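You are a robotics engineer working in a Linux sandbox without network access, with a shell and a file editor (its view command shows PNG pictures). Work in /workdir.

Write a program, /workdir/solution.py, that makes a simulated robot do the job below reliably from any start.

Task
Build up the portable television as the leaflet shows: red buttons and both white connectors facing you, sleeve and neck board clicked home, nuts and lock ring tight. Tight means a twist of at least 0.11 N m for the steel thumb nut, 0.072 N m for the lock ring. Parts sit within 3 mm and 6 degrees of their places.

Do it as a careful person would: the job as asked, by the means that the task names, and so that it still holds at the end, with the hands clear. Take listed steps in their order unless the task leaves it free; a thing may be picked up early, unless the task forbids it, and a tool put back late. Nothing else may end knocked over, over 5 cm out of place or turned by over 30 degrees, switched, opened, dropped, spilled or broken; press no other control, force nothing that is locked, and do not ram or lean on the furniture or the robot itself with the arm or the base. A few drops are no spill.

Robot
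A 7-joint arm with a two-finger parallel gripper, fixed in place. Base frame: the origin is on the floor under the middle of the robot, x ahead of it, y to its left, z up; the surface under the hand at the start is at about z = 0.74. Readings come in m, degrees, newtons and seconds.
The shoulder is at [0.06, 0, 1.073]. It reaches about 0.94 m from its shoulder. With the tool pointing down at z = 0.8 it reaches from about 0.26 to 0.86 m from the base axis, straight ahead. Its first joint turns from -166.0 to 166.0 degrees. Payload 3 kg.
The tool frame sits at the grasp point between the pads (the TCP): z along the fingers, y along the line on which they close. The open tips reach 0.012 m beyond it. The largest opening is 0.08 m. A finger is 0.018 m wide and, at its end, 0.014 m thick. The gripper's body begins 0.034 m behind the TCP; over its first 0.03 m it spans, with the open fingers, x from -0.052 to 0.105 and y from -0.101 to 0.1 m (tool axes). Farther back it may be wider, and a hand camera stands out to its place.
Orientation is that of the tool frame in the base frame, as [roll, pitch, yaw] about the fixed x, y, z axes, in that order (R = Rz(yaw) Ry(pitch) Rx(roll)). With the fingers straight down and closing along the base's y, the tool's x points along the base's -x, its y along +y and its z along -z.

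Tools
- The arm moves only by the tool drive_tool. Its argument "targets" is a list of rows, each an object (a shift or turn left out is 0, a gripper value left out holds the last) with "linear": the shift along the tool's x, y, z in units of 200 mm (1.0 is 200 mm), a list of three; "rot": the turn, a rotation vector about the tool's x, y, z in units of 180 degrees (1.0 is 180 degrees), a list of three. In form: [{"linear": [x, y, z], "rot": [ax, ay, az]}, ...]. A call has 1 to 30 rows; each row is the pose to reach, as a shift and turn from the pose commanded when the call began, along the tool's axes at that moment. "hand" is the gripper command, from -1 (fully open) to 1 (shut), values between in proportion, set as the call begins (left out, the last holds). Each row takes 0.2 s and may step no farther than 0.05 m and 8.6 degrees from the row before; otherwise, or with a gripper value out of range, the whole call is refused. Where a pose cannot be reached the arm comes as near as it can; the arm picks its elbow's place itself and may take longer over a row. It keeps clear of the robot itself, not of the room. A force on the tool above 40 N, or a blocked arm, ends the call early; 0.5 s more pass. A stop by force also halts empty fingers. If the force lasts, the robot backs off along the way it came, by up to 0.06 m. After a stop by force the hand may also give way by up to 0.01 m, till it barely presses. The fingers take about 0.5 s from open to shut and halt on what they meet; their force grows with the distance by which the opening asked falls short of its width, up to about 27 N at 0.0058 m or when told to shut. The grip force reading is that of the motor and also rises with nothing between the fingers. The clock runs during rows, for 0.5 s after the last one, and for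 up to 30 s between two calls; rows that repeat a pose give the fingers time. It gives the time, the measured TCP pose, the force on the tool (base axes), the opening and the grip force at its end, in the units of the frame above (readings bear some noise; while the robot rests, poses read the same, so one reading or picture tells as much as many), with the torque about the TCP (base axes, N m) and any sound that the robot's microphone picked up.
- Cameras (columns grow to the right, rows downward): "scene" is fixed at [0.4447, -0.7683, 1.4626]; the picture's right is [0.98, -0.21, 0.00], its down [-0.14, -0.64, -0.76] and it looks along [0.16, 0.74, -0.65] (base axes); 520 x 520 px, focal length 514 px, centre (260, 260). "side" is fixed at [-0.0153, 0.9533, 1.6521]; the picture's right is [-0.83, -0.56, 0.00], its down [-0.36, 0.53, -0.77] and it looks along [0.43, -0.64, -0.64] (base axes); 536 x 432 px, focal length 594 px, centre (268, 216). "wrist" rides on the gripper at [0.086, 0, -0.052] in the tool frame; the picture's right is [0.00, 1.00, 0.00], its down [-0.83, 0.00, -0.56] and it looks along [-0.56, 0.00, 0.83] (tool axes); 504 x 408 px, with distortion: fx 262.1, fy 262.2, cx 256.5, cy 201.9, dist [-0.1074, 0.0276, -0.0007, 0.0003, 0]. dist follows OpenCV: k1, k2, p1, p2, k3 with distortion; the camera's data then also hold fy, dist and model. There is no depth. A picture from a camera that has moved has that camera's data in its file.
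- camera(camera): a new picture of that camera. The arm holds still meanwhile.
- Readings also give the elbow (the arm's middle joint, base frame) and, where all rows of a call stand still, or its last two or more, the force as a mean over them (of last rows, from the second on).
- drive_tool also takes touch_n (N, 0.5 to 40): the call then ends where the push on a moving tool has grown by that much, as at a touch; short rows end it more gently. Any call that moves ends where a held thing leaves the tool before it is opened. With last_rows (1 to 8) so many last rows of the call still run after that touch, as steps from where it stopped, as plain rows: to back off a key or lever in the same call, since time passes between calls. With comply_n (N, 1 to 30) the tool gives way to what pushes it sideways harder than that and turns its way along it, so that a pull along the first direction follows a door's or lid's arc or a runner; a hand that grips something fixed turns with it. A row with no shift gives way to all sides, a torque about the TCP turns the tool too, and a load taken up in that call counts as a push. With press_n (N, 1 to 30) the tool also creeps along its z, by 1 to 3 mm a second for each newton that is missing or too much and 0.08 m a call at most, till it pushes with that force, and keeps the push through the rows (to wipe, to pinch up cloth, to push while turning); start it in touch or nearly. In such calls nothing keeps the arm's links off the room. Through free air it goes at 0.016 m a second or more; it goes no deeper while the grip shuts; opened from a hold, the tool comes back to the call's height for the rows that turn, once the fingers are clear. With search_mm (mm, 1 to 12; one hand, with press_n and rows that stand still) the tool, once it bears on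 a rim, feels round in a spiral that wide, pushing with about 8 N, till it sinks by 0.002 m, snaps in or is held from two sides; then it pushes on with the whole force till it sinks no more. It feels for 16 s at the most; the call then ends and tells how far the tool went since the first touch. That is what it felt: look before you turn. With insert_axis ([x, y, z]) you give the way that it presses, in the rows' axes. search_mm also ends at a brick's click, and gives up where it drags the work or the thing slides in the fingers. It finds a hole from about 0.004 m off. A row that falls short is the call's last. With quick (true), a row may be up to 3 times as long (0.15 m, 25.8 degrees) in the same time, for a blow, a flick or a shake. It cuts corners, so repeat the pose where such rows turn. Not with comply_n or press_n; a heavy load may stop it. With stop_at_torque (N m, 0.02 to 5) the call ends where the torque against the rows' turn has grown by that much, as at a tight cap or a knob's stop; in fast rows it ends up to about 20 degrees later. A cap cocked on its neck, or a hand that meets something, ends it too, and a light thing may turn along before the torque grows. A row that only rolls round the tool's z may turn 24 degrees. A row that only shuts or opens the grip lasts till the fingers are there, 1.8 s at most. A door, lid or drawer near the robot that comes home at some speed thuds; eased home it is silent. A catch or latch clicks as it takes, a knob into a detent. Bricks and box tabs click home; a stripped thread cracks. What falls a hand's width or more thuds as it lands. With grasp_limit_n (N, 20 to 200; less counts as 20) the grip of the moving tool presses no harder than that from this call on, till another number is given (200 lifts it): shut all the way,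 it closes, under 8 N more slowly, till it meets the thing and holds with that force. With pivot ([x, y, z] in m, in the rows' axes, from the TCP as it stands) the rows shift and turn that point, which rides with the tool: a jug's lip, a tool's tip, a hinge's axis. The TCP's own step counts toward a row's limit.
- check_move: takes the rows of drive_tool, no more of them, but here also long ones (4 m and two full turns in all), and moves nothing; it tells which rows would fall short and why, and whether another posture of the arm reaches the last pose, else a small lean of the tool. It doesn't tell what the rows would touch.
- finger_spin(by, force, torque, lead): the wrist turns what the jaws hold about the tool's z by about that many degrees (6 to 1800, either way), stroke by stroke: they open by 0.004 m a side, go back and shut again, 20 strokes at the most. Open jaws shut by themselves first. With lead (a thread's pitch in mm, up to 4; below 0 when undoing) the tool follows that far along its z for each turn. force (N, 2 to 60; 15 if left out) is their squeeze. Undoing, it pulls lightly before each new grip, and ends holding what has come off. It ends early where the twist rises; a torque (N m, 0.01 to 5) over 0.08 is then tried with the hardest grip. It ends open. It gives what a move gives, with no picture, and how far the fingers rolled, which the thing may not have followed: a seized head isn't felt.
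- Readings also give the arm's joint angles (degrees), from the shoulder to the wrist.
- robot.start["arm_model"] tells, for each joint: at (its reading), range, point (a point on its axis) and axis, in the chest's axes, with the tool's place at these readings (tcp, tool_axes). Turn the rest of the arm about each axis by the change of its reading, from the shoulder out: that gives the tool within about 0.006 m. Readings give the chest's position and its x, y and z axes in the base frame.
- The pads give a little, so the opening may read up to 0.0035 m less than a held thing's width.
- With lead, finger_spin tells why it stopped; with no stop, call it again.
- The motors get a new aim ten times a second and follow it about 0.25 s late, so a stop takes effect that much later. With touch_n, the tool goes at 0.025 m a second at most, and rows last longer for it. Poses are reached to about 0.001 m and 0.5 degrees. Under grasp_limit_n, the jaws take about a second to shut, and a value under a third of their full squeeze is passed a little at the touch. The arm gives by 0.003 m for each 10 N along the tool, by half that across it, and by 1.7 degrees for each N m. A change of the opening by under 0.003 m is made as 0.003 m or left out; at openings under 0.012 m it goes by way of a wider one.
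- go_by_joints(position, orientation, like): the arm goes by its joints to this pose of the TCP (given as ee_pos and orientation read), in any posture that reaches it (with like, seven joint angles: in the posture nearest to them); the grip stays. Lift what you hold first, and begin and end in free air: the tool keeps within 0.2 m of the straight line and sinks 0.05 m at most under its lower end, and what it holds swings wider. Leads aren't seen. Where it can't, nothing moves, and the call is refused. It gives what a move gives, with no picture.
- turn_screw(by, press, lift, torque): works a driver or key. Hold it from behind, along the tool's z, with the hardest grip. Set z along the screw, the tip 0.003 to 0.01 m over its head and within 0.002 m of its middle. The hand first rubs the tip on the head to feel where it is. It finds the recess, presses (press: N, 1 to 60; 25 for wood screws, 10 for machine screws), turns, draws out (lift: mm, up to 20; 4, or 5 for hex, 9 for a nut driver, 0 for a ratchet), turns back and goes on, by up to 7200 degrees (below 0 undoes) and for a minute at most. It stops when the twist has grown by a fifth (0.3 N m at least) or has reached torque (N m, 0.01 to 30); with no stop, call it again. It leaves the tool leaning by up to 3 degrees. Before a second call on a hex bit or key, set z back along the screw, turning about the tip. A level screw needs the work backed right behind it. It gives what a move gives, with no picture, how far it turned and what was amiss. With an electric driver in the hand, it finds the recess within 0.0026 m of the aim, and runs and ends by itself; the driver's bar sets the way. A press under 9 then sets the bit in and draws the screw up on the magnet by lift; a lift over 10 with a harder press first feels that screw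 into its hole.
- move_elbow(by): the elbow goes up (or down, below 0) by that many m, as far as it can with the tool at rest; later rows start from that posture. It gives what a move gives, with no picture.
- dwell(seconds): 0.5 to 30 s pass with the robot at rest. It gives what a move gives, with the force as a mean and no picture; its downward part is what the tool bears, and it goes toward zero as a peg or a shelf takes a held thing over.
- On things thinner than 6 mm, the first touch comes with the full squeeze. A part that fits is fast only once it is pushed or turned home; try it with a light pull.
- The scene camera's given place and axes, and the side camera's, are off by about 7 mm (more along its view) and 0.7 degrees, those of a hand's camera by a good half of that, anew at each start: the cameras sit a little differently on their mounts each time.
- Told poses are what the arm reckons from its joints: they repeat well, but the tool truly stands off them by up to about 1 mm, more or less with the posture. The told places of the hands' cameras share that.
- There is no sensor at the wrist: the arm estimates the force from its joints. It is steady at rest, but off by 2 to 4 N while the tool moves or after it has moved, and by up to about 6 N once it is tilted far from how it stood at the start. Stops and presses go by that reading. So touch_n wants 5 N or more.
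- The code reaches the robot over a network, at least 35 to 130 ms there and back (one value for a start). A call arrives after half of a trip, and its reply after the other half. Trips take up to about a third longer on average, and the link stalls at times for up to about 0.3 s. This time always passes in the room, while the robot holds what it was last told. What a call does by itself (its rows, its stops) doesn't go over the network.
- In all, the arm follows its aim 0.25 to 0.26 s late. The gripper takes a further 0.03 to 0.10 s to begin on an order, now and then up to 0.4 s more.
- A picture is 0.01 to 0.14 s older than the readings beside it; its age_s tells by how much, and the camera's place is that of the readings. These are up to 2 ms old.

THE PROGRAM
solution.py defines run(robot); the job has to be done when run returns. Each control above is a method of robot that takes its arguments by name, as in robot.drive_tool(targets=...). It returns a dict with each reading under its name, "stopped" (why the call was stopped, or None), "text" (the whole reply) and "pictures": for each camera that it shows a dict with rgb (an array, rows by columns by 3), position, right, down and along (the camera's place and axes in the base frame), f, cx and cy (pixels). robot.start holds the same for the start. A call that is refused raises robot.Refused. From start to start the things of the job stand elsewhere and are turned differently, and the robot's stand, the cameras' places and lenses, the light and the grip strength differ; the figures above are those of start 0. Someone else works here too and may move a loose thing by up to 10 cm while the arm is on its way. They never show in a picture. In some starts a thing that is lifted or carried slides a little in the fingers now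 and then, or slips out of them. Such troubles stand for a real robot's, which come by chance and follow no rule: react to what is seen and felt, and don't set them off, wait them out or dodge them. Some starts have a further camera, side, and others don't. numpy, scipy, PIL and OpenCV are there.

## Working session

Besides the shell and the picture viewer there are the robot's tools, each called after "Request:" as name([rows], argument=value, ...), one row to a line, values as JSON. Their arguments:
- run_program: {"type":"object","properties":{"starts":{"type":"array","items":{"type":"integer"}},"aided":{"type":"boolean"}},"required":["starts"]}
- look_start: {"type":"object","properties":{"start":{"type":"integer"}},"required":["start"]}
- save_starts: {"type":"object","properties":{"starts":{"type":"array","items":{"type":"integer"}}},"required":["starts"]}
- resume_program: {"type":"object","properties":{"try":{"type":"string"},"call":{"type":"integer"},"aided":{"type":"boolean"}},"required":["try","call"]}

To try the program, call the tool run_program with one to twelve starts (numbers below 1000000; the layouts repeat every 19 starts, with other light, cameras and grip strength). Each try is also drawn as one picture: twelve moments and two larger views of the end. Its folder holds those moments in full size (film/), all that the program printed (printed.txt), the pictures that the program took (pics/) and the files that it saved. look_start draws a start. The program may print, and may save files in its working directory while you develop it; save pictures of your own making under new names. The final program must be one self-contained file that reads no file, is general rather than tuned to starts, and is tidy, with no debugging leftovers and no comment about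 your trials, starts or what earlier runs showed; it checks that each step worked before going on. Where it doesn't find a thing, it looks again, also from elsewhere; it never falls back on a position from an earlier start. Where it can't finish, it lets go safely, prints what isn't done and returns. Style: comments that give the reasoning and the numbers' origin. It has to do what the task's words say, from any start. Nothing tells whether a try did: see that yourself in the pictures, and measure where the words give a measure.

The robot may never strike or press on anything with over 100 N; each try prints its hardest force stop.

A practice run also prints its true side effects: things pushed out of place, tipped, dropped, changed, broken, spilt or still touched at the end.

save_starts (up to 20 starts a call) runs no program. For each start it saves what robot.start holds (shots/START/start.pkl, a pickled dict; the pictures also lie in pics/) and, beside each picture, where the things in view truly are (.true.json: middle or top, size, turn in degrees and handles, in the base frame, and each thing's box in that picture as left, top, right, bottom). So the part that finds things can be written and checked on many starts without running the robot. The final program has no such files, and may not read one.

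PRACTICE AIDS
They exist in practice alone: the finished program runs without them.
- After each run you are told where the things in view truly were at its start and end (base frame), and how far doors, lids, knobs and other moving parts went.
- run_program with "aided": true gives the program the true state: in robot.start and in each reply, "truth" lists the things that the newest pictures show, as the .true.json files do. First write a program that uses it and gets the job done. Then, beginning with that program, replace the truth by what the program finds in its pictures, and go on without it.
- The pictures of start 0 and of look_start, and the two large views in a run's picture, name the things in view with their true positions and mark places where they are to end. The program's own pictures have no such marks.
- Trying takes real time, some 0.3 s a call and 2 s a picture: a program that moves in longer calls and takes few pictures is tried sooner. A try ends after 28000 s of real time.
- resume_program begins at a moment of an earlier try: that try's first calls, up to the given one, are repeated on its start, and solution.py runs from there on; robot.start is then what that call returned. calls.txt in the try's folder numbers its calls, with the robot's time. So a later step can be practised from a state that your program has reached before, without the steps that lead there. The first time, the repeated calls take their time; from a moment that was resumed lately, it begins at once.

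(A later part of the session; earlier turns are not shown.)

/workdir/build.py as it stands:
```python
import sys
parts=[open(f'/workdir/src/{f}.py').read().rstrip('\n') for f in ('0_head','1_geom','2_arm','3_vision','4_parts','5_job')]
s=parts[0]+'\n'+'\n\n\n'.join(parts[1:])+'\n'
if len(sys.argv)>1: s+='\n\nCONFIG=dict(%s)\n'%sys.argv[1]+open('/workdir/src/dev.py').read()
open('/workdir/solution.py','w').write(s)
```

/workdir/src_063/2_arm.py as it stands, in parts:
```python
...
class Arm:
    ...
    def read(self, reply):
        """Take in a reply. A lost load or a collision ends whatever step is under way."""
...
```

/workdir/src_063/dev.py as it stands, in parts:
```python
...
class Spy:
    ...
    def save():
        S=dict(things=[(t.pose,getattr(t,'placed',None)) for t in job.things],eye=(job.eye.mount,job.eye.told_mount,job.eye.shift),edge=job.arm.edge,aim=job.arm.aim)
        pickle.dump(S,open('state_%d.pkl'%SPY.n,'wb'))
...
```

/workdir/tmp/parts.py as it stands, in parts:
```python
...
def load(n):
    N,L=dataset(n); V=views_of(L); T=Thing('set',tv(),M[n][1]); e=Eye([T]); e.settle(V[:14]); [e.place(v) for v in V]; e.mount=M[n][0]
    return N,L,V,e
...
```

Request:
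run_program(starts=[599982,599983,599985,599987,599989,599990,599992,599993,599994,599996,599998,600000])

```text
start 599982: the program ran to its end; ended at 1105 s after 715 calls; force stops 0; side effects: none; picture: runs/063_start599982/film.png
truly, at the start (base frame, m): oval speaker middle [0.758, 0.3, 0.754], turned -81.0 degrees; button board middle [0.711, -0.22, 0.768], turned -90.0 degrees; degaussing loop middle [0.551, 0.368, 0.744], turned 49.0 degrees; deflection yoke middle [0.737, 0.441, 0.766], turned 73.0 degrees; yoke clamp middle [0.773, -0.203, 0.745], turned -97.0 degrees; purity ring middle [0.635, -0.26, 0.761], turned -90.0 degrees; purity ring middle [0.555, -0.19, 0.761], turned -90.0 degrees; four-pole ring middle [0.555, -0.33, 0.761], turned -90.0 degrees; four-pole ring middle [0.635, -0.19, 0.761], turned -90.0 degrees; six-pole ring middle [0.555, -0.26, 0.761], turned -90.0 degrees; six-pole ring middle [0.635, -0.33, 0.761], turned -90.0 degrees; steel thumb nut middle [0.757, 0.03, 0.748], turned 20.0 degrees; steel thumb nut middle [0.754, 0.179, 0.748], turned 60.0 degrees; magnet sleeve middle [0.763, -0.267, 0.755], turned 172.0 degrees; lock ring middle [0.559, -0.402, 0.745], turned -115.0 degrees; neck board middle [0.868, 0.206, 0.751], turned -75.0 degrees
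truly, at the end (base frame, m): oval speaker middle [0.625, -0.074, 0.766], turned -90.0 degrees; button board middle [0.529, 0.07, 0.764], turned -90.0 degrees; degaussing loop middle [0.624, 0.07, 0.784], turned -90.0 degrees; deflection yoke middle [0.625, 0.07, 0.888], turned -90.0 degrees; yoke clamp middle [0.624, 0.066, 0.907], turned -89.0 degrees; purity ring middle [0.625, 0.07, 0.92], turned -91.0 degrees; purity ring middle [0.625, 0.07, 0.922], turned -91.0 degrees; four-pole ring middle [0.625, 0.07, 0.928], turned -90.0 degrees; four-pole ring middle [0.625, 0.07, 0.925], turned -90.0 degrees; six-pole ring middle [0.625, 0.07, 0.933], turned -90.0 degrees; six-pole ring middle [0.625, 0.07, 0.931], turned -90.0 degrees; steel thumb nut middle [0.575, -0.075, 0.762], turned 84.0 degrees; steel thumb nut middle [0.675, -0.075, 0.762], turned 156.0 degrees; magnet sleeve middle [0.625, 0.07, 0.929], turned -98.0 degrees; lock ring middle [0.625, 0.07, 0.94], turned -80.0 degrees; neck board middle [0.625, 0.07, 0.973], turned -90.0 degrees
The television is built up.

start 599983: the program ran to its end; ended at 1071 s after 691 calls; force stops 0; side effects: none; picture: runs/063_start599983/film.png
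truly, at the start (base frame, m): oval speaker middle [0.622, 0.203, 0.754], turned -97.0 degrees; button board middle [0.711, -0.27, 0.768], turned -90.0 degrees; degaussing loop middle [0.704, 0.383, 0.744], turned 26.0 degrees; deflection yoke middle [0.909, 0.214, 0.766], turned 61.0 degrees; yoke clamp middle [0.779, -0.422, 0.745], turned 89.0 degrees; purity ring middle [0.636, -0.311, 0.761], turned -90.0 degrees; purity ring middle [0.555, -0.24, 0.761], turned -90.0 degrees; four-pole ring middle [0.555, -0.38, 0.761], turned -90.0 degrees; four-pole ring middle [0.635, -0.24, 0.761], turned -90.0 degrees; six-pole ring middle [0.555, -0.31, 0.761], turned -90.0 degrees; six-pole ring middle [0.635, -0.38, 0.761], turned -90.0 degrees; steel thumb nut middle [0.842, 0.038, 0.748], turned 18.0 degrees; steel thumb nut middle [0.798, -0.081, 0.748], turned -121.0 degrees; magnet sleeve middle [0.774, -0.166, 0.755], turned -46.0 degrees; lock ring middle [0.421, -0.447, 0.745], turned -99.0 degrees; neck board middle [0.79, 0.154, 0.751], turned 25.0 degrees
truly, at the end (base frame, m): oval speaker middle [0.626, -0.124, 0.766], turned -90.0 degrees; button board middle [0.529, 0.021, 0.764], turned -90.0 degrees; degaussing loop middle [0.624, 0.02, 0.784], turned -90.0 degrees; deflection yoke middle [0.626, 0.02, 0.888], turned -90.0 degrees; yoke clamp middle [0.625, 0.017, 0.907], turned -90.0 degrees; purity ring middle [0.625, 0.02, 0.92], turned -91.0 degrees; purity ring middle [0.626, 0.02, 0.922], turned -91.0 degrees; four-pole ring middle [0.625, 0.02, 0.925], turned -91.0 degrees; four-pole ring middle [0.625, 0.02, 0.928], turned -91.0 degrees; six-pole ring middle [0.625, 0.02, 0.933], turned -91.0 degrees; six-pole ring middle [0.625, 0.02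, 0.931], turned -91.0 degrees; steel thumb nut middle [0.575, -0.125, 0.762], turned 17.0 degrees; steel thumb nut middle [0.675, -0.125, 0.762], turned -62.0 degrees; magnet sleeve middle [0.625, 0.02, 0.929], turned 44.0 degrees; lock ring middle [0.625, 0.02, 0.94], turned -2.0 degrees; neck board middle [0.625, 0.02, 0.973], turned -90.0 degrees
The television is built up.

start 599985: the program ran to its end; ended at 1142 s after 728 calls; force stops 0; side effects: none; picture: runs/063_start599985/film.png
truly, at the start (base frame, m): oval speaker middle [0.776, 0.258, 0.754], turned 2.0 degrees; button board middle [0.711, -0.17, 0.768], turned -90.0 degrees; degaussing loop middle [0.552, 0.379, 0.744], turned -13.0 degrees; deflection yoke middle [0.887, 0.215, 0.766], turned -38.0 degrees; yoke clamp middle [0.781, -0.04, 0.745], turned -66.0 degrees; purity ring middle [0.635, -0.21, 0.761], turned -90.0 degrees; purity ring middle [0.555, -0.14, 0.761], turned -90.0 degrees; four-pole ring middle [0.555, -0.28, 0.761], turned -90.0 degrees; four-pole ring middle [0.635, -0.14, 0.761], turned -90.0 degrees; six-pole ring middle [0.555, -0.21, 0.761], turned -90.0 degrees; six-pole ring middle [0.635, -0.28, 0.761], turned -90.0 degrees; steel thumb nut middle [0.784, -0.235, 0.748], turned -13.0 degrees; steel thumb nut middle [0.803, 0.161, 0.748], turned 172.0 degrees; magnet sleeve middle [0.629, -0.35, 0.755], turned 52.0 degrees; lock ring middle [0.449, -0.325, 0.745], turned -74.0 degrees; neck board middle [0.792, 0.385, 0.751], turned 80.0 degrees
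truly, at the end (base frame, m): oval speaker middle [0.625, -0.025, 0.766], turned 90.0 degrees; button board middle [0.529, 0.12, 0.764], turned -90.0 degrees; degaussing loop middle [0.624, 0.119, 0.784], turned -90.0 degrees; deflection yoke middle [0.626, 0.12, 0.888], turned -90.0 degrees; yoke clamp middle [0.625, 0.116, 0.907], turned -92.0 degrees; purity ring middle [0.625, 0.119, 0.92], turned -90.0 degrees; purity ring middle [0.625, 0.119, 0.922], turned -90.0 degrees; four-pole ring middle [0.625, 0.12, 0.928], turned -90.0 degrees; four-pole ring middle [0.625, 0.12, 0.925], turned -90.0 degrees; six-pole ring middle [0.625, 0.12, 0.933], turned -90.0 degrees; six-pole ring middle [0.625, 0.12, 0.931], turned -90.0 degrees; steel thumb nut middle [0.674, -0.026, 0.762], turned 52.0 degrees; steel thumb nut middle [0.574, -0.025, 0.762], turned -84.0 degrees; magnet sleeve middle [0.625, 0.12, 0.929], turned 142.0 degrees; lock ring middle [0.625, 0.12, 0.94], turned 23.0 degrees; neck board middle [0.625, 0.12, 0.973], turned -90.0 degrees
neck board: it slipped from the fingers
The television is built up.

start 599987: the program ran to its end; ended at 1294 s after 817 calls; force stops 0; side effects: none; picture: runs/063_start599987/film.png
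truly, at the start (base frame, m): oval speaker middle [0.388, 0.101, 0.754], turned 7.0 degrees; button board middle [0.711, -0.27, 0.768], turned -90.0 degrees; degaussing loop middle [0.482, 0.328, 0.744], turned 97.0 degrees; deflection yoke middle [0.787, 0.275, 0.766], turned 161.0 degrees; yoke clamp middle [0.769, -0.193, 0.745], turned -110.0 degrees; purity ring middle [0.635, -0.31, 0.761], turned -90.0 degrees; purity ring middle [0.555, -0.24, 0.761], turned -90.0 degrees; four-pole ring middle [0.555, -0.38, 0.761], turned -90.0 degrees; four-pole ring middle [0.635, -0.24, 0.761], turned -90.0 degrees; six-pole ring middle [0.555, -0.31, 0.761], turned -90.0 degrees; six-pole ring middle [0.635, -0.38, 0.761], turned -90.0 degrees; steel thumb nut middle [0.781, 0.058, 0.748], turned -54.0 degrees; steel thumb nut middle [0.86, 0.101, 0.748], turned -60.0 degrees; magnet sleeve middle [0.762, -0.302, 0.755], turned 56.0 degrees; lock ring middle [0.747, -0.446, 0.745], turned -48.0 degrees; neck board middle [0.819, 0.174, 0.751], turned -32.0 degrees
truly, at the end (base frame, m): oval speaker middle [0.627, -0.125, 0.766], turned 90.0 degrees; button board middle [0.53, 0.02, 0.764], turned -90.0 degrees; degaussing loop middle [0.627, 0.02, 0.784], turned 89.0 degrees; deflection yoke middle [0.627, 0.02, 0.888], turned -90.0 degrees; yoke clamp middle [0.627, 0.016, 0.907], turned -90.0 degrees; purity ring middle [0.626, 0.019, 0.92], turned -90.0 degrees; purity ring middle [0.626, 0.019, 0.922], turned -90.0 degrees; four-pole ring middle [0.626, 0.02, 0.928], turned -90.0 degrees; four-pole ring middle [0.626, 0.02, 0.925], turned -90.0 degrees; six-pole ring middle [0.626, 0.02, 0.933], turned -91.0 degrees; six-pole ring middle [0.626, 0.02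, 0.931], turned -91.0 degrees; steel thumb nut middle [0.676, -0.125, 0.762], turned 56.0 degrees; steel thumb nut middle [0.576, -0.125, 0.762], turned 127.0 degrees; magnet sleeve middle [0.626, 0.02, 0.929], turned 163.0 degrees; lock ring middle [0.626, 0.02, 0.94], turned -151.0 degrees; neck board middle [0.626, 0.02, 0.973], turned -90.0 degrees
neck board: it has slid in the fingers
The television is built up.

start 599989: the program ran to its end; ended at 1076 s after 680 calls; force stops 0; side effects: none; picture: runs/063_start599989/film.png
truly, at the start (base frame, m): oval speaker middle [0.764, 0.185, 0.754], turned -84.0 degrees; button board middle [0.711, -0.27, 0.768], turned -90.0 degrees; degaussing loop middle [0.548, 0.352, 0.744], turned 70.0 degrees; deflection yoke middle [0.799, 0.334, 0.766], turned -66.0 degrees; yoke clamp middle [0.709, -0.449, 0.745], turned 168.0 degrees; purity ring middle [0.635, -0.31, 0.761], turned -90.0 degrees; purity ring middle [0.555, -0.24, 0.761], turned -90.0 degrees; four-pole ring middle [0.555, -0.38, 0.761], turned -90.0 degrees; four-pole ring middle [0.635, -0.24, 0.761], turned -90.0 degrees; six-pole ring middle [0.555, -0.31, 0.761], turned -90.0 degrees; six-pole ring middle [0.635, -0.38, 0.761], turned -90.0 degrees; steel thumb nut middle [0.479, -0.221, 0.748], turned -128.0 degrees; steel thumb nut middle [0.418, -0.013, 0.748], turned 149.0 degrees; magnet sleeve middle [0.765, -0.319, 0.755], turned 20.0 degrees; lock ring middle [0.356, -0.273, 0.745], turned 162.0 degrees; neck board middle [0.885, 0.165, 0.751], turned -60.0 degrees
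truly, at the end (base frame, m): oval speaker middle [0.625, -0.125, 0.766], turned -90.0 degrees; button board middle [0.529, 0.02, 0.764], turned -90.0 degrees; degaussing loop middle [0.624, 0.02, 0.784], turned -90.0 degrees; deflection yoke middle [0.624, 0.02, 0.888], turned -90.0 degrees; yoke clamp middle [0.625, 0.016, 0.907], turned -90.0 degrees; purity ring middle [0.625, 0.02, 0.92], turned -90.0 degrees; purity ring middle [0.625, 0.02, 0.922], turned -90.0 degrees; four-pole ring middle [0.625, 0.02, 0.928], turned -89.0 degrees; four-pole ring middle [0.625, 0.02, 0.925], turned -90.0 degrees; six-pole ring middle [0.625, 0.021, 0.933], turned -88.0 degrees; six-pole ring middle [0.625, 0.021, 0.931], turned -87.0 degrees; steel thumb nut middle [0.675, -0.125, 0.762], turned -51.0 degrees; steel thumb nut middle [0.575, -0.125, 0.762], turned -165.0 degrees; magnet sleeve middle [0.625, 0.02, 0.929], turned 126.0 degrees; lock ring middle [0.625, 0.02, 0.94], turned -94.0 degrees; neck board middle [0.625, 0.02, 0.973], turned -90.0 degrees
The television is built up.

start 599990: the program ran to its end; ended at 1151 s after 745 calls; force stops 1, the hardest at 40 N; side effects: none; picture: runs/063_start599990/film.png
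truly, at the start (base frame, m): oval speaker middle [0.766, 0.224, 0.754], turned -95.0 degrees; button board middle [0.711, -0.27, 0.768], turned -90.0 degrees; degaussing loop middle [0.531, 0.289, 0.744], turned 35.0 degrees; deflection yoke middle [0.725, 0.329, 0.766], turned 138.0 degrees; yoke clamp middle [0.778, -0.235, 0.745], turned -97.0 degrees; purity ring middle [0.635, -0.31, 0.761], turned -90.0 degrees; purity ring middle [0.555, -0.24, 0.761], turned -90.0 degrees; four-pole ring middle [0.555, -0.38, 0.761], turned -90.0 degrees; four-pole ring middle [0.635, -0.24, 0.761], turned -90.0 degrees; six-pole ring middle [0.555, -0.31, 0.761], turned -90.0 degrees; six-pole ring middle [0.635, -0.38, 0.761], turned -90.0 degrees; steel thumb nut middle [0.79, 0.077, 0.748], turned 86.0 degrees; steel thumb nut middle [0.774, -0.313, 0.748], turned 52.0 degrees; magnet sleeve middle [0.784, -0.114, 0.755], turned -53.0 degrees; lock ring middle [0.767, -0.443, 0.745], turned -98.0 degrees; neck board middle [0.87, 0.091, 0.751], turned 49.0 degrees
truly, at the end (base frame, m): oval speaker middle [0.625, -0.125, 0.766], turned -91.0 degrees; button board middle [0.529, 0.02, 0.764], turned -90.0 degrees; degaussing loop middle [0.624, 0.019, 0.784], turned -90.0 degrees; deflection yoke middle [0.625, 0.02, 0.888], turned -90.0 degrees; yoke clamp middle [0.624, 0.015, 0.907], turned -89.0 degrees; purity ring middle [0.625, 0.02, 0.92], turned -90.0 degrees; purity ring middle [0.625, 0.02, 0.922], turned -90.0 degrees; four-pole ring middle [0.625, 0.02, 0.928], turned -89.0 degrees; four-pole ring middle [0.625, 0.02, 0.925], turned -90.0 degrees; six-pole ring middle [0.624, 0.02, 0.933], turned -90.0 degrees; six-pole ring middle [0.625, 0.02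, 0.931], turned -90.0 degrees; steel thumb nut middle [0.575, -0.125, 0.762], turned -153.0 degrees; steel thumb nut middle [0.675, -0.126, 0.762], turned 123.0 degrees; magnet sleeve middle [0.625, 0.02, 0.929], turned 37.0 degrees; lock ring middle [0.625, 0.02, 0.94], turned 165.0 degrees; neck board middle [0.625, 0.02, 0.973], turned -91.0 degrees
speaker: the arm met something
The television is built up.

start 599992: the program ran to its end; ended at 1183 s after 744 calls; force stops 0; side effects: none; picture: runs/063_start599992/film.png
truly, at the start (base frame, m): oval speaker middle [0.715, 0.2, 0.754], turned 64.0 degrees; button board middle [0.711, -0.37, 0.768], turned -90.0 degrees; degaussing loop middle [0.493, 0.204, 0.744], turned 48.0 degrees; deflection yoke middle [0.894, 0.205, 0.766], turned -105.0 degrees; yoke clamp middle [0.777, -0.323, 0.745], turned -65.0 degrees; purity ring middle [0.635, -0.41, 0.761], turned -90.0 degrees; purity ring middle [0.555, -0.34, 0.761], turned -90.0 degrees; four-pole ring middle [0.555, -0.48, 0.761], turned -90.0 degrees; four-pole ring middle [0.635, -0.34, 0.761], turned -90.0 degrees; six-pole ring middle [0.555, -0.41, 0.761], turned -90.0 degrees; six-pole ring middle [0.635, -0.48, 0.761], turned -90.0 degrees; steel thumb nut middle [0.493, -0.372, 0.748], turned -171.0 degrees; steel thumb nut middle [0.787, -0.032, 0.748], turned 44.0 degrees; magnet sleeve middle [0.763, -0.42, 0.755], turned 57.0 degrees; lock ring middle [0.56, -0.546, 0.745], turned 105.0 degrees; neck board middle [0.82, 0.085, 0.751], turned -72.0 degrees
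truly, at the end (base frame, m): oval speaker middle [0.625, -0.224, 0.766], turned 90.0 degrees; button board middle [0.529, -0.08, 0.764], turned -90.0 degrees; degaussing loop middle [0.624, -0.08, 0.784], turned -90.0 degrees; deflection yoke middle [0.625, -0.08, 0.888], turned -89.0 degrees; yoke clamp middle [0.625, -0.084, 0.907], turned -90.0 degrees; purity ring middle [0.625, -0.08, 0.92], turned -90.0 degrees; purity ring middle [0.625, -0.08, 0.922], turned -90.0 degrees; four-pole ring middle [0.625, -0.08, 0.928], turned -90.0 degrees; four-pole ring middle [0.625, -0.08, 0.925], turned -90.0 degrees; six-pole ring middle [0.625, -0.08, 0.933], turned -91.0 degrees; six-pole ring middle [0.625, -0.08, 0.931], turned -91.0 degrees; steel thumb nut middle [0.674, -0.225, 0.762], turned -79.0 degrees; steel thumb nut middle [0.574, -0.225, 0.762], turned 164.0 degrees; magnet sleeve middle [0.625, -0.08, 0.929], turned -73.0 degrees; lock ring middle [0.625, -0.08, 0.94], turned 132.0 degrees; neck board middle [0.625, -0.08, 0.973], turned -90.0 degrees
yoke: it slipped from the fingers
The television is built up.

start 599993: the program ran to its end; ended at 1200 s after 740 calls; force stops 0; side effects: none; picture: runs/063_start599993/film.png
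truly, at the start (base frame, m): oval speaker middle [0.723, 0.158, 0.754], turned -171.0 degrees; button board middle [0.711, -0.37, 0.768], turned -90.0 degrees; degaussing loop middle [0.54, 0.203, 0.744], turned 99.0 degrees; deflection yoke middle [0.711, 0.295, 0.766], turned 142.0 degrees; yoke clamp middle [0.772, -0.141, 0.745], turned 47.0 degrees; purity ring middle [0.635, -0.41, 0.761], turned -90.0 degrees; purity ring middle [0.555, -0.34, 0.761], turned -90.0 degrees; four-pole ring middle [0.555, -0.48, 0.761], turned -90.0 degrees; four-pole ring middle [0.635, -0.34, 0.761], turned -90.0 degrees; six-pole ring middle [0.555, -0.41, 0.761], turned -90.0 degrees; six-pole ring middle [0.635, -0.48, 0.761], turned -90.0 degrees; steel thumb nut middle [0.637, -0.297, 0.748], turned 34.0 degrees; steel thumb nut middle [0.77, -0.213, 0.748], turned -143.0 degrees; magnet sleeve middle [0.626, -0.538, 0.755], turned 9.0 degrees; lock ring middle [0.763, -0.395, 0.745], turned -57.0 degrees; neck board middle [0.79, -0.002, 0.751], turned -43.0 degrees
truly, at the end (base frame, m): oval speaker middle [0.626, -0.225, 0.766], turned -90.0 degrees; button board middle [0.53, -0.08, 0.764], turned -90.0 degrees; degaussing loop middle [0.625, -0.08, 0.784], turned 90.0 degrees; deflection yoke middle [0.626, -0.08, 0.888], turned -90.0 degrees; yoke clamp middle [0.625, -0.083, 0.907], turned -90.0 degrees; purity ring middle [0.625, -0.08, 0.922], turned -90.0 degrees; purity ring middle [0.625, -0.08, 0.92], turned -90.0 degrees; four-pole ring middle [0.625, -0.08, 0.925], turned -90.0 degrees; four-pole ring middle [0.625, -0.08, 0.928], turned -90.0 degrees; six-pole ring middle [0.625, -0.08, 0.933], turned -90.0 degrees; six-pole ring middle [0.625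, -0.08, 0.931], turned -90.0 degrees; steel thumb nut middle [0.675, -0.225, 0.762], turned 17.0 degrees; steel thumb nut middle [0.575, -0.225, 0.762], turned -90.0 degrees; magnet sleeve middle [0.625, -0.08, 0.929], turned 121.0 degrees; lock ring middle [0.625, -0.08, 0.94], turned 175.0 degrees; neck board middle [0.625, -0.08, 0.973], turned -90.0 degrees
sleeve: it is not where it was
The television is built up.

start 599994: the program ran to its end; ended at 1188 s after 713 calls; force stops 0; side effects: none; picture: runs/063_start599994/film.png
truly, at the start (base frame, m): oval speaker middle [0.858, 0.26, 0.754], turned -162.0 degrees; button board middle [0.711, -0.27, 0.768], turned -90.0 degrees; degaussing loop middle [0.551, 0.282, 0.744], turned 69.0 degrees; deflection yoke middle [0.724, 0.331, 0.766], turned 141.0 degrees; yoke clamp middle [0.789, -0.168, 0.745], turned -7.0 degrees; purity ring middle [0.637, -0.31, 0.761], turned -97.0 degrees; purity ring middle [0.555, -0.24, 0.761], turned -90.0 degrees; four-pole ring middle [0.555, -0.38, 0.761], turned -90.0 degrees; four-pole ring middle [0.635, -0.24, 0.761], turned -90.0 degrees; six-pole ring middle [0.555, -0.31, 0.761], turned -90.0 degrees; six-pole ring middle [0.635, -0.38, 0.761], turned -90.0 degrees; steel thumb nut middle [0.772, 0.103, 0.748], turned -147.0 degrees; steel thumb nut middle [0.853, 0.09, 0.748], turned 143.0 degrees; magnet sleeve middle [0.764, -0.348, 0.755], turned -153.0 degrees; lock ring middle [0.661, -0.453, 0.745], turned 15.0 degrees; neck board middle [0.787, -0.002, 0.751], turned -74.0 degrees
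truly, at the end (base frame, m): oval speaker middle [0.625, -0.124, 0.766], turned -90.0 degrees; button board middle [0.529, 0.021, 0.764], turned -90.0 degrees; degaussing loop middle [0.624, 0.021, 0.784], turned -90.0 degrees; deflection yoke middle [0.625, 0.021, 0.888], turned -90.0 degrees; yoke clamp middle [0.625, 0.018, 0.907], turned -91.0 degrees; purity ring middle [0.625, 0.021, 0.92], turned -90.0 degrees; purity ring middle [0.625, 0.021, 0.922], turned -90.0 degrees; four-pole ring middle [0.625, 0.021, 0.928], turned -90.0 degrees; four-pole ring middle [0.625, 0.02, 0.925], turned -90.0 degrees; six-pole ring middle [0.625, 0.021, 0.933], turned -90.0 degrees; six-pole ring middle [0.625, 0.021, 0.931], turned -90.0 degrees; steel thumb nut middle [0.675, -0.124, 0.762], turned -120.0 degrees; steel thumb nut middle [0.575, -0.124, 0.762], turned 167.0 degrees; magnet sleeve middle [0.625, 0.021, 0.929], turned -47.0 degrees; lock ring middle [0.625, 0.021, 0.94], turned 57.0 degrees; neck board middle [0.625, 0.021, 0.973], turned -90.0 degrees
The television is built up.

start 599996: the program ran to its end; ended at 1156 s after 740 calls; force stops 0; side effects: none; picture: runs/063_start599996/film.png
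truly, at the start (base frame, m): oval speaker middle [0.867, 0.172, 0.754], turned 139.0 degrees; button board middle [0.711, -0.27, 0.768], turned -90.0 degrees; degaussing loop middle [0.518, 0.357, 0.744], turned 99.0 degrees; deflection yoke middle [0.758, 0.382, 0.766], turned -84.0 degrees; yoke clamp middle [0.368, -0.349, 0.745], turned -103.0 degrees; purity ring middle [0.635, -0.31, 0.761], turned -90.0 degrees; purity ring middle [0.555, -0.24, 0.761], turned -90.0 degrees; four-pole ring middle [0.555, -0.38, 0.761], turned -90.0 degrees; four-pole ring middle [0.635, -0.24, 0.761], turned -90.0 degrees; six-pole ring middle [0.555, -0.31, 0.761], turned -90.0 degrees; six-pole ring middle [0.635, -0.38, 0.761], turned -90.0 degrees; steel thumb nut middle [0.44, -0.053, 0.748], turned 154.0 degrees; steel thumb nut middle [0.788, -0.36, 0.748], turned 140.0 degrees; magnet sleeve middle [0.79, -0.305, 0.755], turned -111.0 degrees; lock ring middle [0.672, -0.452, 0.745], turned -58.0 degrees; neck board middle [0.804, 0.053, 0.751], turned -138.0 degrees
truly, at the end (base frame, m): oval speaker middle [0.625, -0.127, 0.766], turned -90.0 degrees; button board middle [0.529, 0.019, 0.764], turned -90.0 degrees; degaussing loop middle [0.624, 0.018, 0.784], turned 90.0 degrees; deflection yoke middle [0.625, 0.018, 0.888], turned -90.0 degrees; yoke clamp middle [0.625, 0.015, 0.907], turned -90.0 degrees; purity ring middle [0.625, 0.018, 0.92], turned -90.0 degrees; purity ring middle [0.625, 0.018, 0.922], turned -89.0 degrees; four-pole ring middle [0.625, 0.018, 0.928], turned -90.0 degrees; four-pole ring middle [0.625, 0.018, 0.925], turned -89.0 degrees; six-pole ring middle [0.625, 0.019, 0.933], turned -89.0 degrees; six-pole ring middle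 [0.625, 0.019, 0.931], turned -89.0 degrees; steel thumb nut middle [0.674, -0.127, 0.762], turned -162.0 degrees; steel thumb nut middle [0.574, -0.126, 0.762], turned -49.0 degrees; magnet sleeve middle [0.625, 0.019, 0.929], turned -20.0 degrees; lock ring middle [0.625, 0.019, 0.94], turned -25.0 degrees; neck board middle [0.625, 0.019, 0.973], turned -90.0 degrees
speaker: it is not where it was
The television is built up.

start 599998: the program ran to its end; ended at 1150 s after 751 calls; force stops 0; side effects: none; picture: runs/063_start599998/film.png
truly, at the start (base frame, m): oval speaker middle [0.875, 0.239, 0.754], turned -119.0 degrees; button board middle [0.711, -0.27, 0.768], turned -90.0 degrees; degaussing loop middle [0.42, 0.272, 0.744], turned 102.0 degrees; deflection yoke middle [0.682, 0.256, 0.766], turned 106.0 degrees; yoke clamp middle [0.735, -0.429, 0.745], turned 139.0 degrees; purity ring middle [0.636, -0.308, 0.761], turned -87.0 degrees; purity ring middle [0.555, -0.24, 0.761], turned -90.0 degrees; four-pole ring middle [0.556, -0.379, 0.761], turned -88.0 degrees; four-pole ring middle [0.635, -0.24, 0.761], turned -90.0 degrees; six-pole ring middle [0.555, -0.31, 0.761], turned -90.0 degrees; six-pole ring middle [0.635, -0.38, 0.761], turned -90.0 degrees; steel thumb nut middle [0.748, 0.172, 0.748], turned -171.0 degrees; steel thumb nut middle [0.461, -0.17, 0.748], turned 29.0 degrees; magnet sleeve middle [0.451, -0.375, 0.755], turned -24.0 degrees; lock ring middle [0.633, -0.447, 0.745], turned 45.0 degrees; neck board middle [0.81, 0.121, 0.751], turned 63.0 degrees
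truly, at the end (base frame, m): oval speaker middle [0.625, -0.125, 0.766], turned 90.0 degrees; button board middle [0.529, 0.02, 0.764], turned -90.0 degrees; degaussing loop middle [0.624, 0.019, 0.784], turned 90.0 degrees; deflection yoke middle [0.625, 0.02, 0.888], turned -90.0 degrees; yoke clamp middle [0.625, 0.016, 0.907], turned -91.0 degrees; purity ring middle [0.625, 0.02, 0.92], turned -88.0 degrees; purity ring middle [0.625, 0.019, 0.922], turned -90.0 degrees; four-pole ring middle [0.625, 0.019, 0.925], turned -89.0 degrees; four-pole ring middle [0.625, 0.019, 0.928], turned -90.0 degrees; six-pole ring middle [0.625, 0.019, 0.933], turned -90.0 degrees; six-pole ring middle [0.625, 0.019, 0.931], turned -90.0 degrees; steel thumb nut middle [0.675, -0.125, 0.762], turned -159.0 degrees; steel thumb nut middle [0.575, -0.125, 0.762], turned 89.0 degrees; magnet sleeve middle [0.625, 0.02, 0.929], turned 97.0 degrees; lock ring middle [0.625, 0.02, 0.94], turned 65.0 degrees; neck board middle [0.625, 0.02, 0.973], turned -90.0 degrees
yoke: it is not where it was
The television is built up.

start 600000: the program ran to its end; ended at 1135 s after 702 calls; force stops 0; side effects: none; picture: runs/063_start600000/film.png
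truly, at the start (base frame, m): oval speaker middle [0.782, 0.157, 0.754], turned -169.0 degrees; button board middle [0.711, -0.27, 0.768], turned -90.0 degrees; degaussing loop middle [0.513, 0.347, 0.744], turned 73.0 degrees; deflection yoke middle [0.837, 0.286, 0.766], turned -11.0 degrees; yoke clamp middle [0.389, -0.046, 0.745], turned 10.0 degrees; purity ring middle [0.635, -0.31, 0.761], turned -90.0 degrees; purity ring middle [0.555, -0.24, 0.761], turned -90.0 degrees; four-pole ring middle [0.555, -0.378, 0.761], turned -92.0 degrees; four-pole ring middle [0.635, -0.24, 0.761], turned -90.0 degrees; six-pole ring middle [0.555, -0.31, 0.761], turned -90.0 degrees; six-pole ring middle [0.635, -0.38, 0.761], turned -90.0 degrees; steel thumb nut middle [0.685, 0.168, 0.748], turned 1.0 degrees; steel thumb nut middle [0.789, -0.301, 0.748], turned -29.0 degrees; magnet sleeve middle [0.492, -0.453, 0.755], turned 53.0 degrees; lock ring middle [0.787, -0.399, 0.745], turned 128.0 degrees; neck board middle [0.777, -0.018, 0.751], turned -54.0 degrees
truly, at the end (base frame, m): oval speaker middle [0.626, -0.125, 0.766], turned -90.0 degrees; button board middle [0.529, 0.02, 0.764], turned -90.0 degrees; degaussing loop middle [0.624, 0.02, 0.784], turned -90.0 degrees; deflection yoke middle [0.626, 0.02, 0.888], turned -90.0 degrees; yoke clamp middle [0.626, 0.017, 0.907], turned -91.0 degrees; purity ring middle [0.625, 0.02, 0.92], turned -90.0 degrees; purity ring middle [0.625, 0.02, 0.922], turned -90.0 degrees; four-pole ring middle [0.626, 0.02, 0.928], turned -90.0 degrees; four-pole ring middle [0.626, 0.02, 0.925], turned -90.0 degrees; six-pole ring middle [0.626, 0.02, 0.933], turned -90.0 degrees; six-pole ring middle [0.626,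 0.02, 0.931], turned -90.0 degrees; steel thumb nut middle [0.675, -0.125, 0.762], turned 168.0 degrees; steel thumb nut middle [0.575, -0.125, 0.762], turned 52.0 degrees; magnet sleeve middle [0.625, 0.02, 0.929], turned 173.0 degrees; lock ring middle [0.625, 0.02, 0.94], turned 22.0 degrees; neck board middle [0.625, 0.02, 0.973], turned -90.0 degrees
The television is built up.
```

```bash
cd /workdir && cp solution.py solution_063.py && python3 build.py && cmp solution.py solution_063.py && echo same; ls runs/063_start599990 runs/063_start599990/pics | head -30; sed -n 40,75p runs/063_start599990/calls.txt | cut -c1-120 | tr '\n' ';'
```

```text
same
runs/063_start599990:
calls.txt
film
film.png
pics
printed.txt
solution.py

runs/063_start599990/pics:
000_scene.json
000_scene.png
000_side.json
000_side.png
000_wrist.json
000_wrist.png
003_wrist.json
003_wrist.png
007_wrist.json
007_wrist.png
010_wrist.json
010_wrist.png
014_wrist.json
014_wrist.png
017_wrist.json
017_wrist.png
021_wrist.json
021_wrist.png
025_wrist.json
025_wrist.png
028_wrist.json
40 52.9 s camera;41 54.3 s drive_tool;42 55.3 s dwell;43 55.4 s camera;44 86.3 s drive_tool;45 90.6 s go_by_joints;46 91.6 s dwell;47 91.7 s camera;48 93.0 s drive_tool;49 94.6 s drive_tool;50 96.0 s drive_tool;51 97.0 s drive_tool;52 97.7 s drive_tool;53 101.2 s go_by_joints;54 103.0 s drive_tool;55 104.0 s dwell;56 104.1 s camera;57 105.5 s drive_tool;58 107.4 s drive_tool;59 108.3 s drive_tool;60 109.3 s drive_tool;61 110.4 s dwell;62 110.4 s camera;63 111.6 s drive_tool;64 113.7 s drive_tool;65 116.4 s go_by_joints;66 117.5 s dwell;67 117.5 s camera;68 118.9 s drive_tool;69 120.5 s drive_tool;70 121.3 s drive_tool;71 122.6 s drive_tool;72 123.5 s drive_tool;73 125.9 s go_by_joints;74 127.0 s dwell;75 127.0 s camera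;
```

View /workdir/runs/063_start599990/film.png

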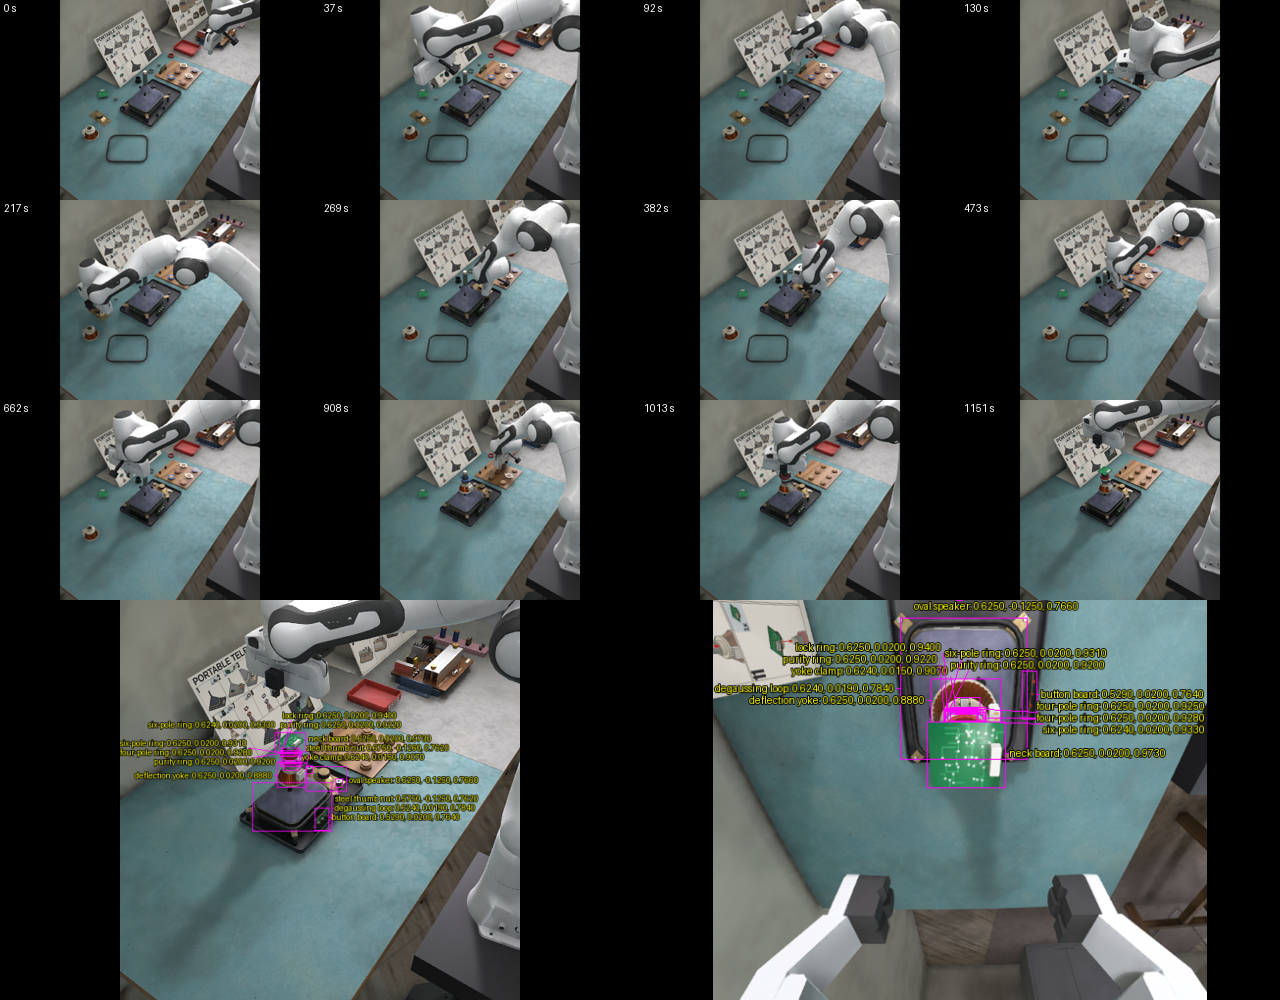

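```bash
cd /workdir && sed -n 74,84p runs/063_start599990/calls.txt | cut -c1-200; ls runs/063_start599990/film; python3 - <<'E'
from PIL import Image
import glob
d='/workdir/runs/063_start599990/'
f=sorted(glob.glob(d+'pics/*_wrist.png'))
print([x[-13:-10] for x in f][14:22])
fr=[x for x in sorted(glob.glob(d+'film/*')) if x.endswith(('png','jpg'))]
ims=[Image.open(d+'pics/075_wrist.png').convert('RGB')]+[Image.open(x).convert('RGB') for x in fr if '130' in x][:2]
W=sum(i.width for i in ims); M=Image.new('RGB',(W,max(i.height for i in ims))); x=0
for i in ims: M.paste(i,(x,0)); x+=i.width
M.save('/workdir/tmp/m.png'); print(M.size)
E
```

```text
74 127.0 s dwell
75 127.0 s camera
76 128.8 s go_by_joints
77 129.9 s dwell
78 129.9 s camera
79 132.1 s go_by_joints
80 133.2 s dwell
81 133.2 s camera
82 135.3 s go_by_joints
83 136.4 s dwell
84 136.4 s camera
00_0s.png
01_37s.png
02_92s.png
03_130s.png
04_217s.png
05_269s.png
06_382s.png
07_473s.png
08_662s.png
09_908s.png
10_1013s.png
11_1151s.png
['051', '057', '068', '075', '081', '090', '094', '097']
(1144, 408)
```

```bash
cd /workdir && python3 - <<'E'
from PIL import Image
import glob,json
d='/workdir/runs/063_start599990/'
f=sorted(glob.glob(d+'pics/*_wrist.png'))
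print([x[-13:-10] for x in f])
for k in ('051','057','068'):
    j=json.load(open(d+'pics/%s_wrist.json'%k)); print(k,{a:j[a] for a in j if a in('position','along','time','age_s')})
ims=[Image.open(d+'pics/%s_wrist.png'%k).convert('RGB') for k in ('057','068')]
M=Image.new('RGB',(1008,408))
for n,i in enumerate(ims): M.paste(i,(504*n,0))
M.save('/workdir/tmp/m.png')
E
cat runs/063_start599990/printed.txt
```

```text
['000', '003', '007', '010', '014', '017', '021', '025', '028', '032', '036', '041', '044', '048', '051', '057', '068', '075', '081', '090', '094', '097', '100', '104', '107', '111', '114', '117', '121', '126', '129', '132', '135', '141', '151', '158', '163', '174', '276', '281', '290', '390', '395', '407', '425', '428', '431', '434', '465', '469', '478', '486', '500', '510', '516', '529', '539', '547', '551', '560', '570', '575', '584', '590', '595', '605', '611', '616', '625', '631', '636', '646', '652', '657', '666', '675', '689', '703', '712', '756', '761', '776', '786', '796']
051 {'position': [0.7105, 0.0047, 1.0621], 'along': [-0.5551, 0.0977, -0.826], 'age_s': 0.029}
057 {'position': [0.6279, -0.2704, 0.8894], 'along': [0.5646, -0.0024, -0.8253], 'age_s': 0.023}
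068 {'position': [0.4463, 0.0193, 0.8685], 'along': [0.5649, 0.0027, -0.8252], 'age_s': 0.038}
speaker: the arm met something
The television is built up.
```

View /workdir/tmp/m.png

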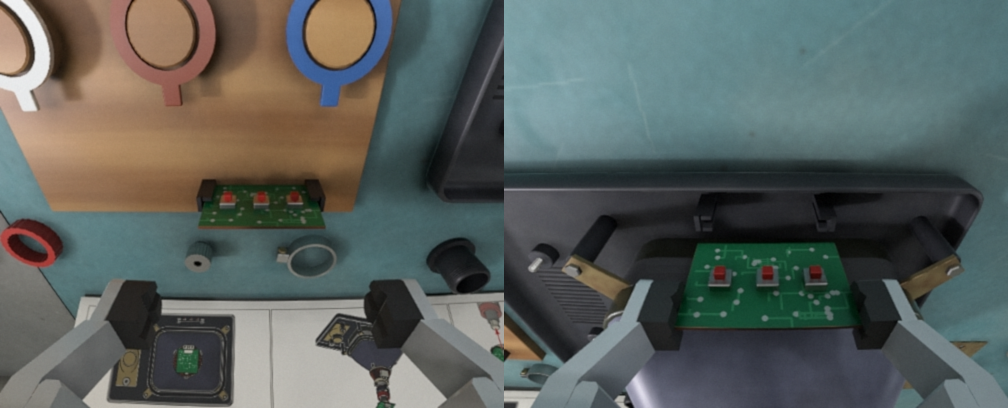

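```bash
cd /workdir && python3 - <<'E'
from PIL import Image
import json
d='/workdir/runs/063_start599990/'
ks=('081','141','151')
for k in ks:
    j=json.load(open(d+'pics/%s_wrist.json'%k)); print(k,{a:j[a] for a in j if a in('position','along','right')})
M=Image.new('RGB',(1512,408))
for n,k in enumerate(ks): M.paste(Image.open(d+'pics/%s_wrist.png'%k).convert('RGB'),(504*n,0))
M.save('/workdir/tmp/m.png')
E
grep -n "passed its limit" runs/05[1368]*/log.txt | cut -c1-220
```

```text
081 {'position': [0.7593, 0.1372, 0.8691], 'right': [-0.996, 0.0893, -0.0012], 'along': [0.0514, 0.5623, -0.8253]}
141 {'position': [0.7603, 0.1374, 0.8697], 'right': [-0.9964, 0.0845, -0.0002], 'along': [0.0475, 0.5578, -0.8286]}
151 {'position': [0.6247, -0.2111, 0.8524], 'right': [-1.0, 0.0028, 0.0007], 'along': [0.001, 0.5594, -0.8289]}
runs/051_start200002/log.txt:65:[302 p27 449s]      * drive_tool ['stopped in row 1: the force on the tool passed its limit at 40 N '] [457.9 242.1 752.3] [-1.  -1.8  0.3]
runs/053_start300004/log.txt:99:[399 p47 628s]      * drive_tool ['stopped in row 11: the force on the tool passed its limit at 40 N '] [551.8  20.7 809.9] [ 0.6  0.9 -0.1]
```

View /workdir/tmp/m.png

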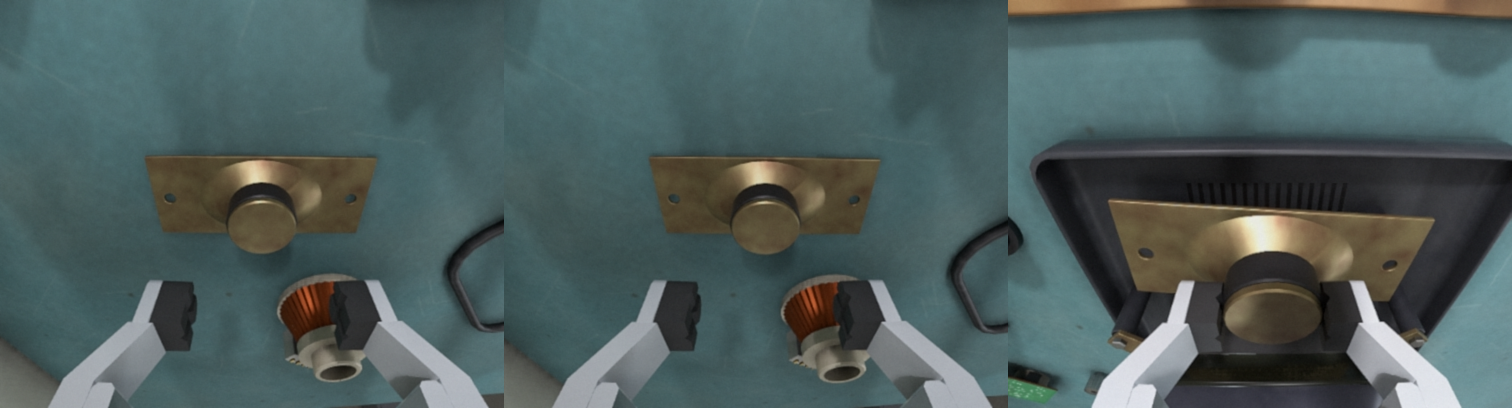

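```bash
cd /workdir && python3 - <<'E'
import glob,re,collections
C=collections.Counter(); n=0
for d in sorted(glob.glob('runs/0[4-6]*')):
    r=int(d[5:8])
    if r<42: continue
    try: L=open(d+'/log.txt').read().split('\n')
    except FileNotFoundError:
        P=open(d+'/printed.txt').read().split('\n'); n+=1
        seen=set()
        for l in P:
            if ': ' in l and not l.startswith('Not') and l not in seen:
                seen.add(l); C[tuple(l.split(': ')[:2])]+=1
        continue
    n+=1; part=None; seen=set(); grip=None
    for l in L:
        m=re.search(r'> mount (.*)',l)
        if m: part=m.group(1)
        m=re.search(r'< grip .*foot (.*)',l)
        if m: grip=m.group(1)
        if 'left the tool' in l: print(d[5:],part,'| from',grip,'|',l.split('*')[1].split()[0],re.findall(r'\[[-\d. ]+\]',l)[0])
        m=re.search(r'!! mount\w* (.*)',l)
        if m and (part,m.group(1)) not in seen: seen.add((part,m.group(1))); C[part,m.group(1)]+=1
print(n,'tries')
for k,v in sorted(C.items(),key=lambda kv:(kv[0][1],-kv[1])): print(v,k)
E
```

```text
051_start200002 neck board | from [246.1  70.2   0. ] | go_by_joints [864.9  94.9 821.1]
051_start200006 degaussing loop | from [-72.5 262.1   0. ] | drive_tool [391.3 256.1 763.7]
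051_start200013 speaker | from [132.9 229.6   0. ] | drive_tool [757.3 299.6 807.5]
051_start200013 thumb nut | from [132.3 -39.1   0. ] | drive_tool [400.2  40.6 771.4]
051_start200013 yoke | from [109.6 372.9   0. ] | go_by_joints [491.4 431.3 842.8]
051_start200013 yoke | from [-115.4  369.2    0. ] | go_by_joints [547.1 399.  873.9]
052_start200002 neck board | from [307.4 129.6   0. ] | go_by_joints [830.3 150.7 823.3]
053_start299993 clamp | from [-224.2 -120.9    0. ] | drive_tool [ 400.2 -199.3  767.5]
053_start299997 speaker | from [-224.3   41.1    0. ] | drive_tool [400.2 -39.9 936.5]
053_start300000 degaussing loop | from [-48.8 243.9   0. ] | drive_tool [184.  409.9 763.8]
053_start300000 clamp | from [ -10.8 -468.6    0. ] | drive_tool [ 615.4 -549.9  797.6]
056_start399995 yoke | from [-194.9  260.2    0. ] | drive_tool [430.4 280.7 838.2]
056_start399999 clamp | from [144.4 -64.3   0. ] | go_by_joints [ 400.3 -159.8  797.5]
058_start500002 yoke | from [-192.9  340.3    0. ] | go_by_joints [516.2 296.3 899. ]
058_start500003 neck board | from [151.9 -38.3   0. ] | drive_tool [777.1 -18.7 803.8]
061_start21 yoke | from [134.3 274.7   0. ] | go_by_joints [757.1 138.8 896.9]
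062_start22 speaker | from [150.9 138.1   0. ] | go_by_joints [772.7 176.3 891.2]
127 tries
2 ('thumb nut', 'it does not get tight')
2 ('blue ring', 'it does not go down to its seat')
1 ('white ring', 'it does not go down to its seat')
1 ('thumb nut', 'it does not go down to its seat')
1 ('button board', 'it does not go down to its seat')
1 ('neck board', 'it does not go down to its seat')
3 ('neck board', 'it has slid in the fingers')
1 ('thumb nut', 'it is not to be seen')
7 ('speaker', 'it is not where it was')
7 ('yoke', 'it is not where it was')
6 ('sleeve', 'it is not where it was')
4 ('clamp', 'it is not where it was')
3 ('neck board', 'it is not where it was')
2 ('button board', 'it is not where it was')
1 ('thumb nut', 'it is not where it was')
6 ('yoke', 'it slipped from the fingers')
4 ('speaker', 'it slipped from the fingers')
4 ('clamp', 'it slipped from the fingers')
4 ('neck board', 'it slipped from the fingers')
3 ('thumb nut', 'it slipped from the fingers')
3 ('degaussing loop', 'it slipped from the fingers')
3 ('degaussing loop', 'the arm met something')
2 ('speaker', 'the arm met something')
2 ('blue ring', 'the arm met something')
1 ('white ring', 'the arm met something')
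1 ('thumb nut', 'the arm met something')
1 ('yoke', 'the fingers did not get it')
1 ('lock ring', 'the fingers did not get it')
1 ('blue ring', 'the fingers did not get it')
1 ('white ring', 'the fingers met something')
1 ('clamp', 'the hand cannot get at it')
1 ('neck board', 'the hand cannot get at it')
1 ('thumb nut', 'the hand cannot get at it')
1 ('speaker', 'the hand cannot get at it')
1 ('clamp', 'there is no free way')
```

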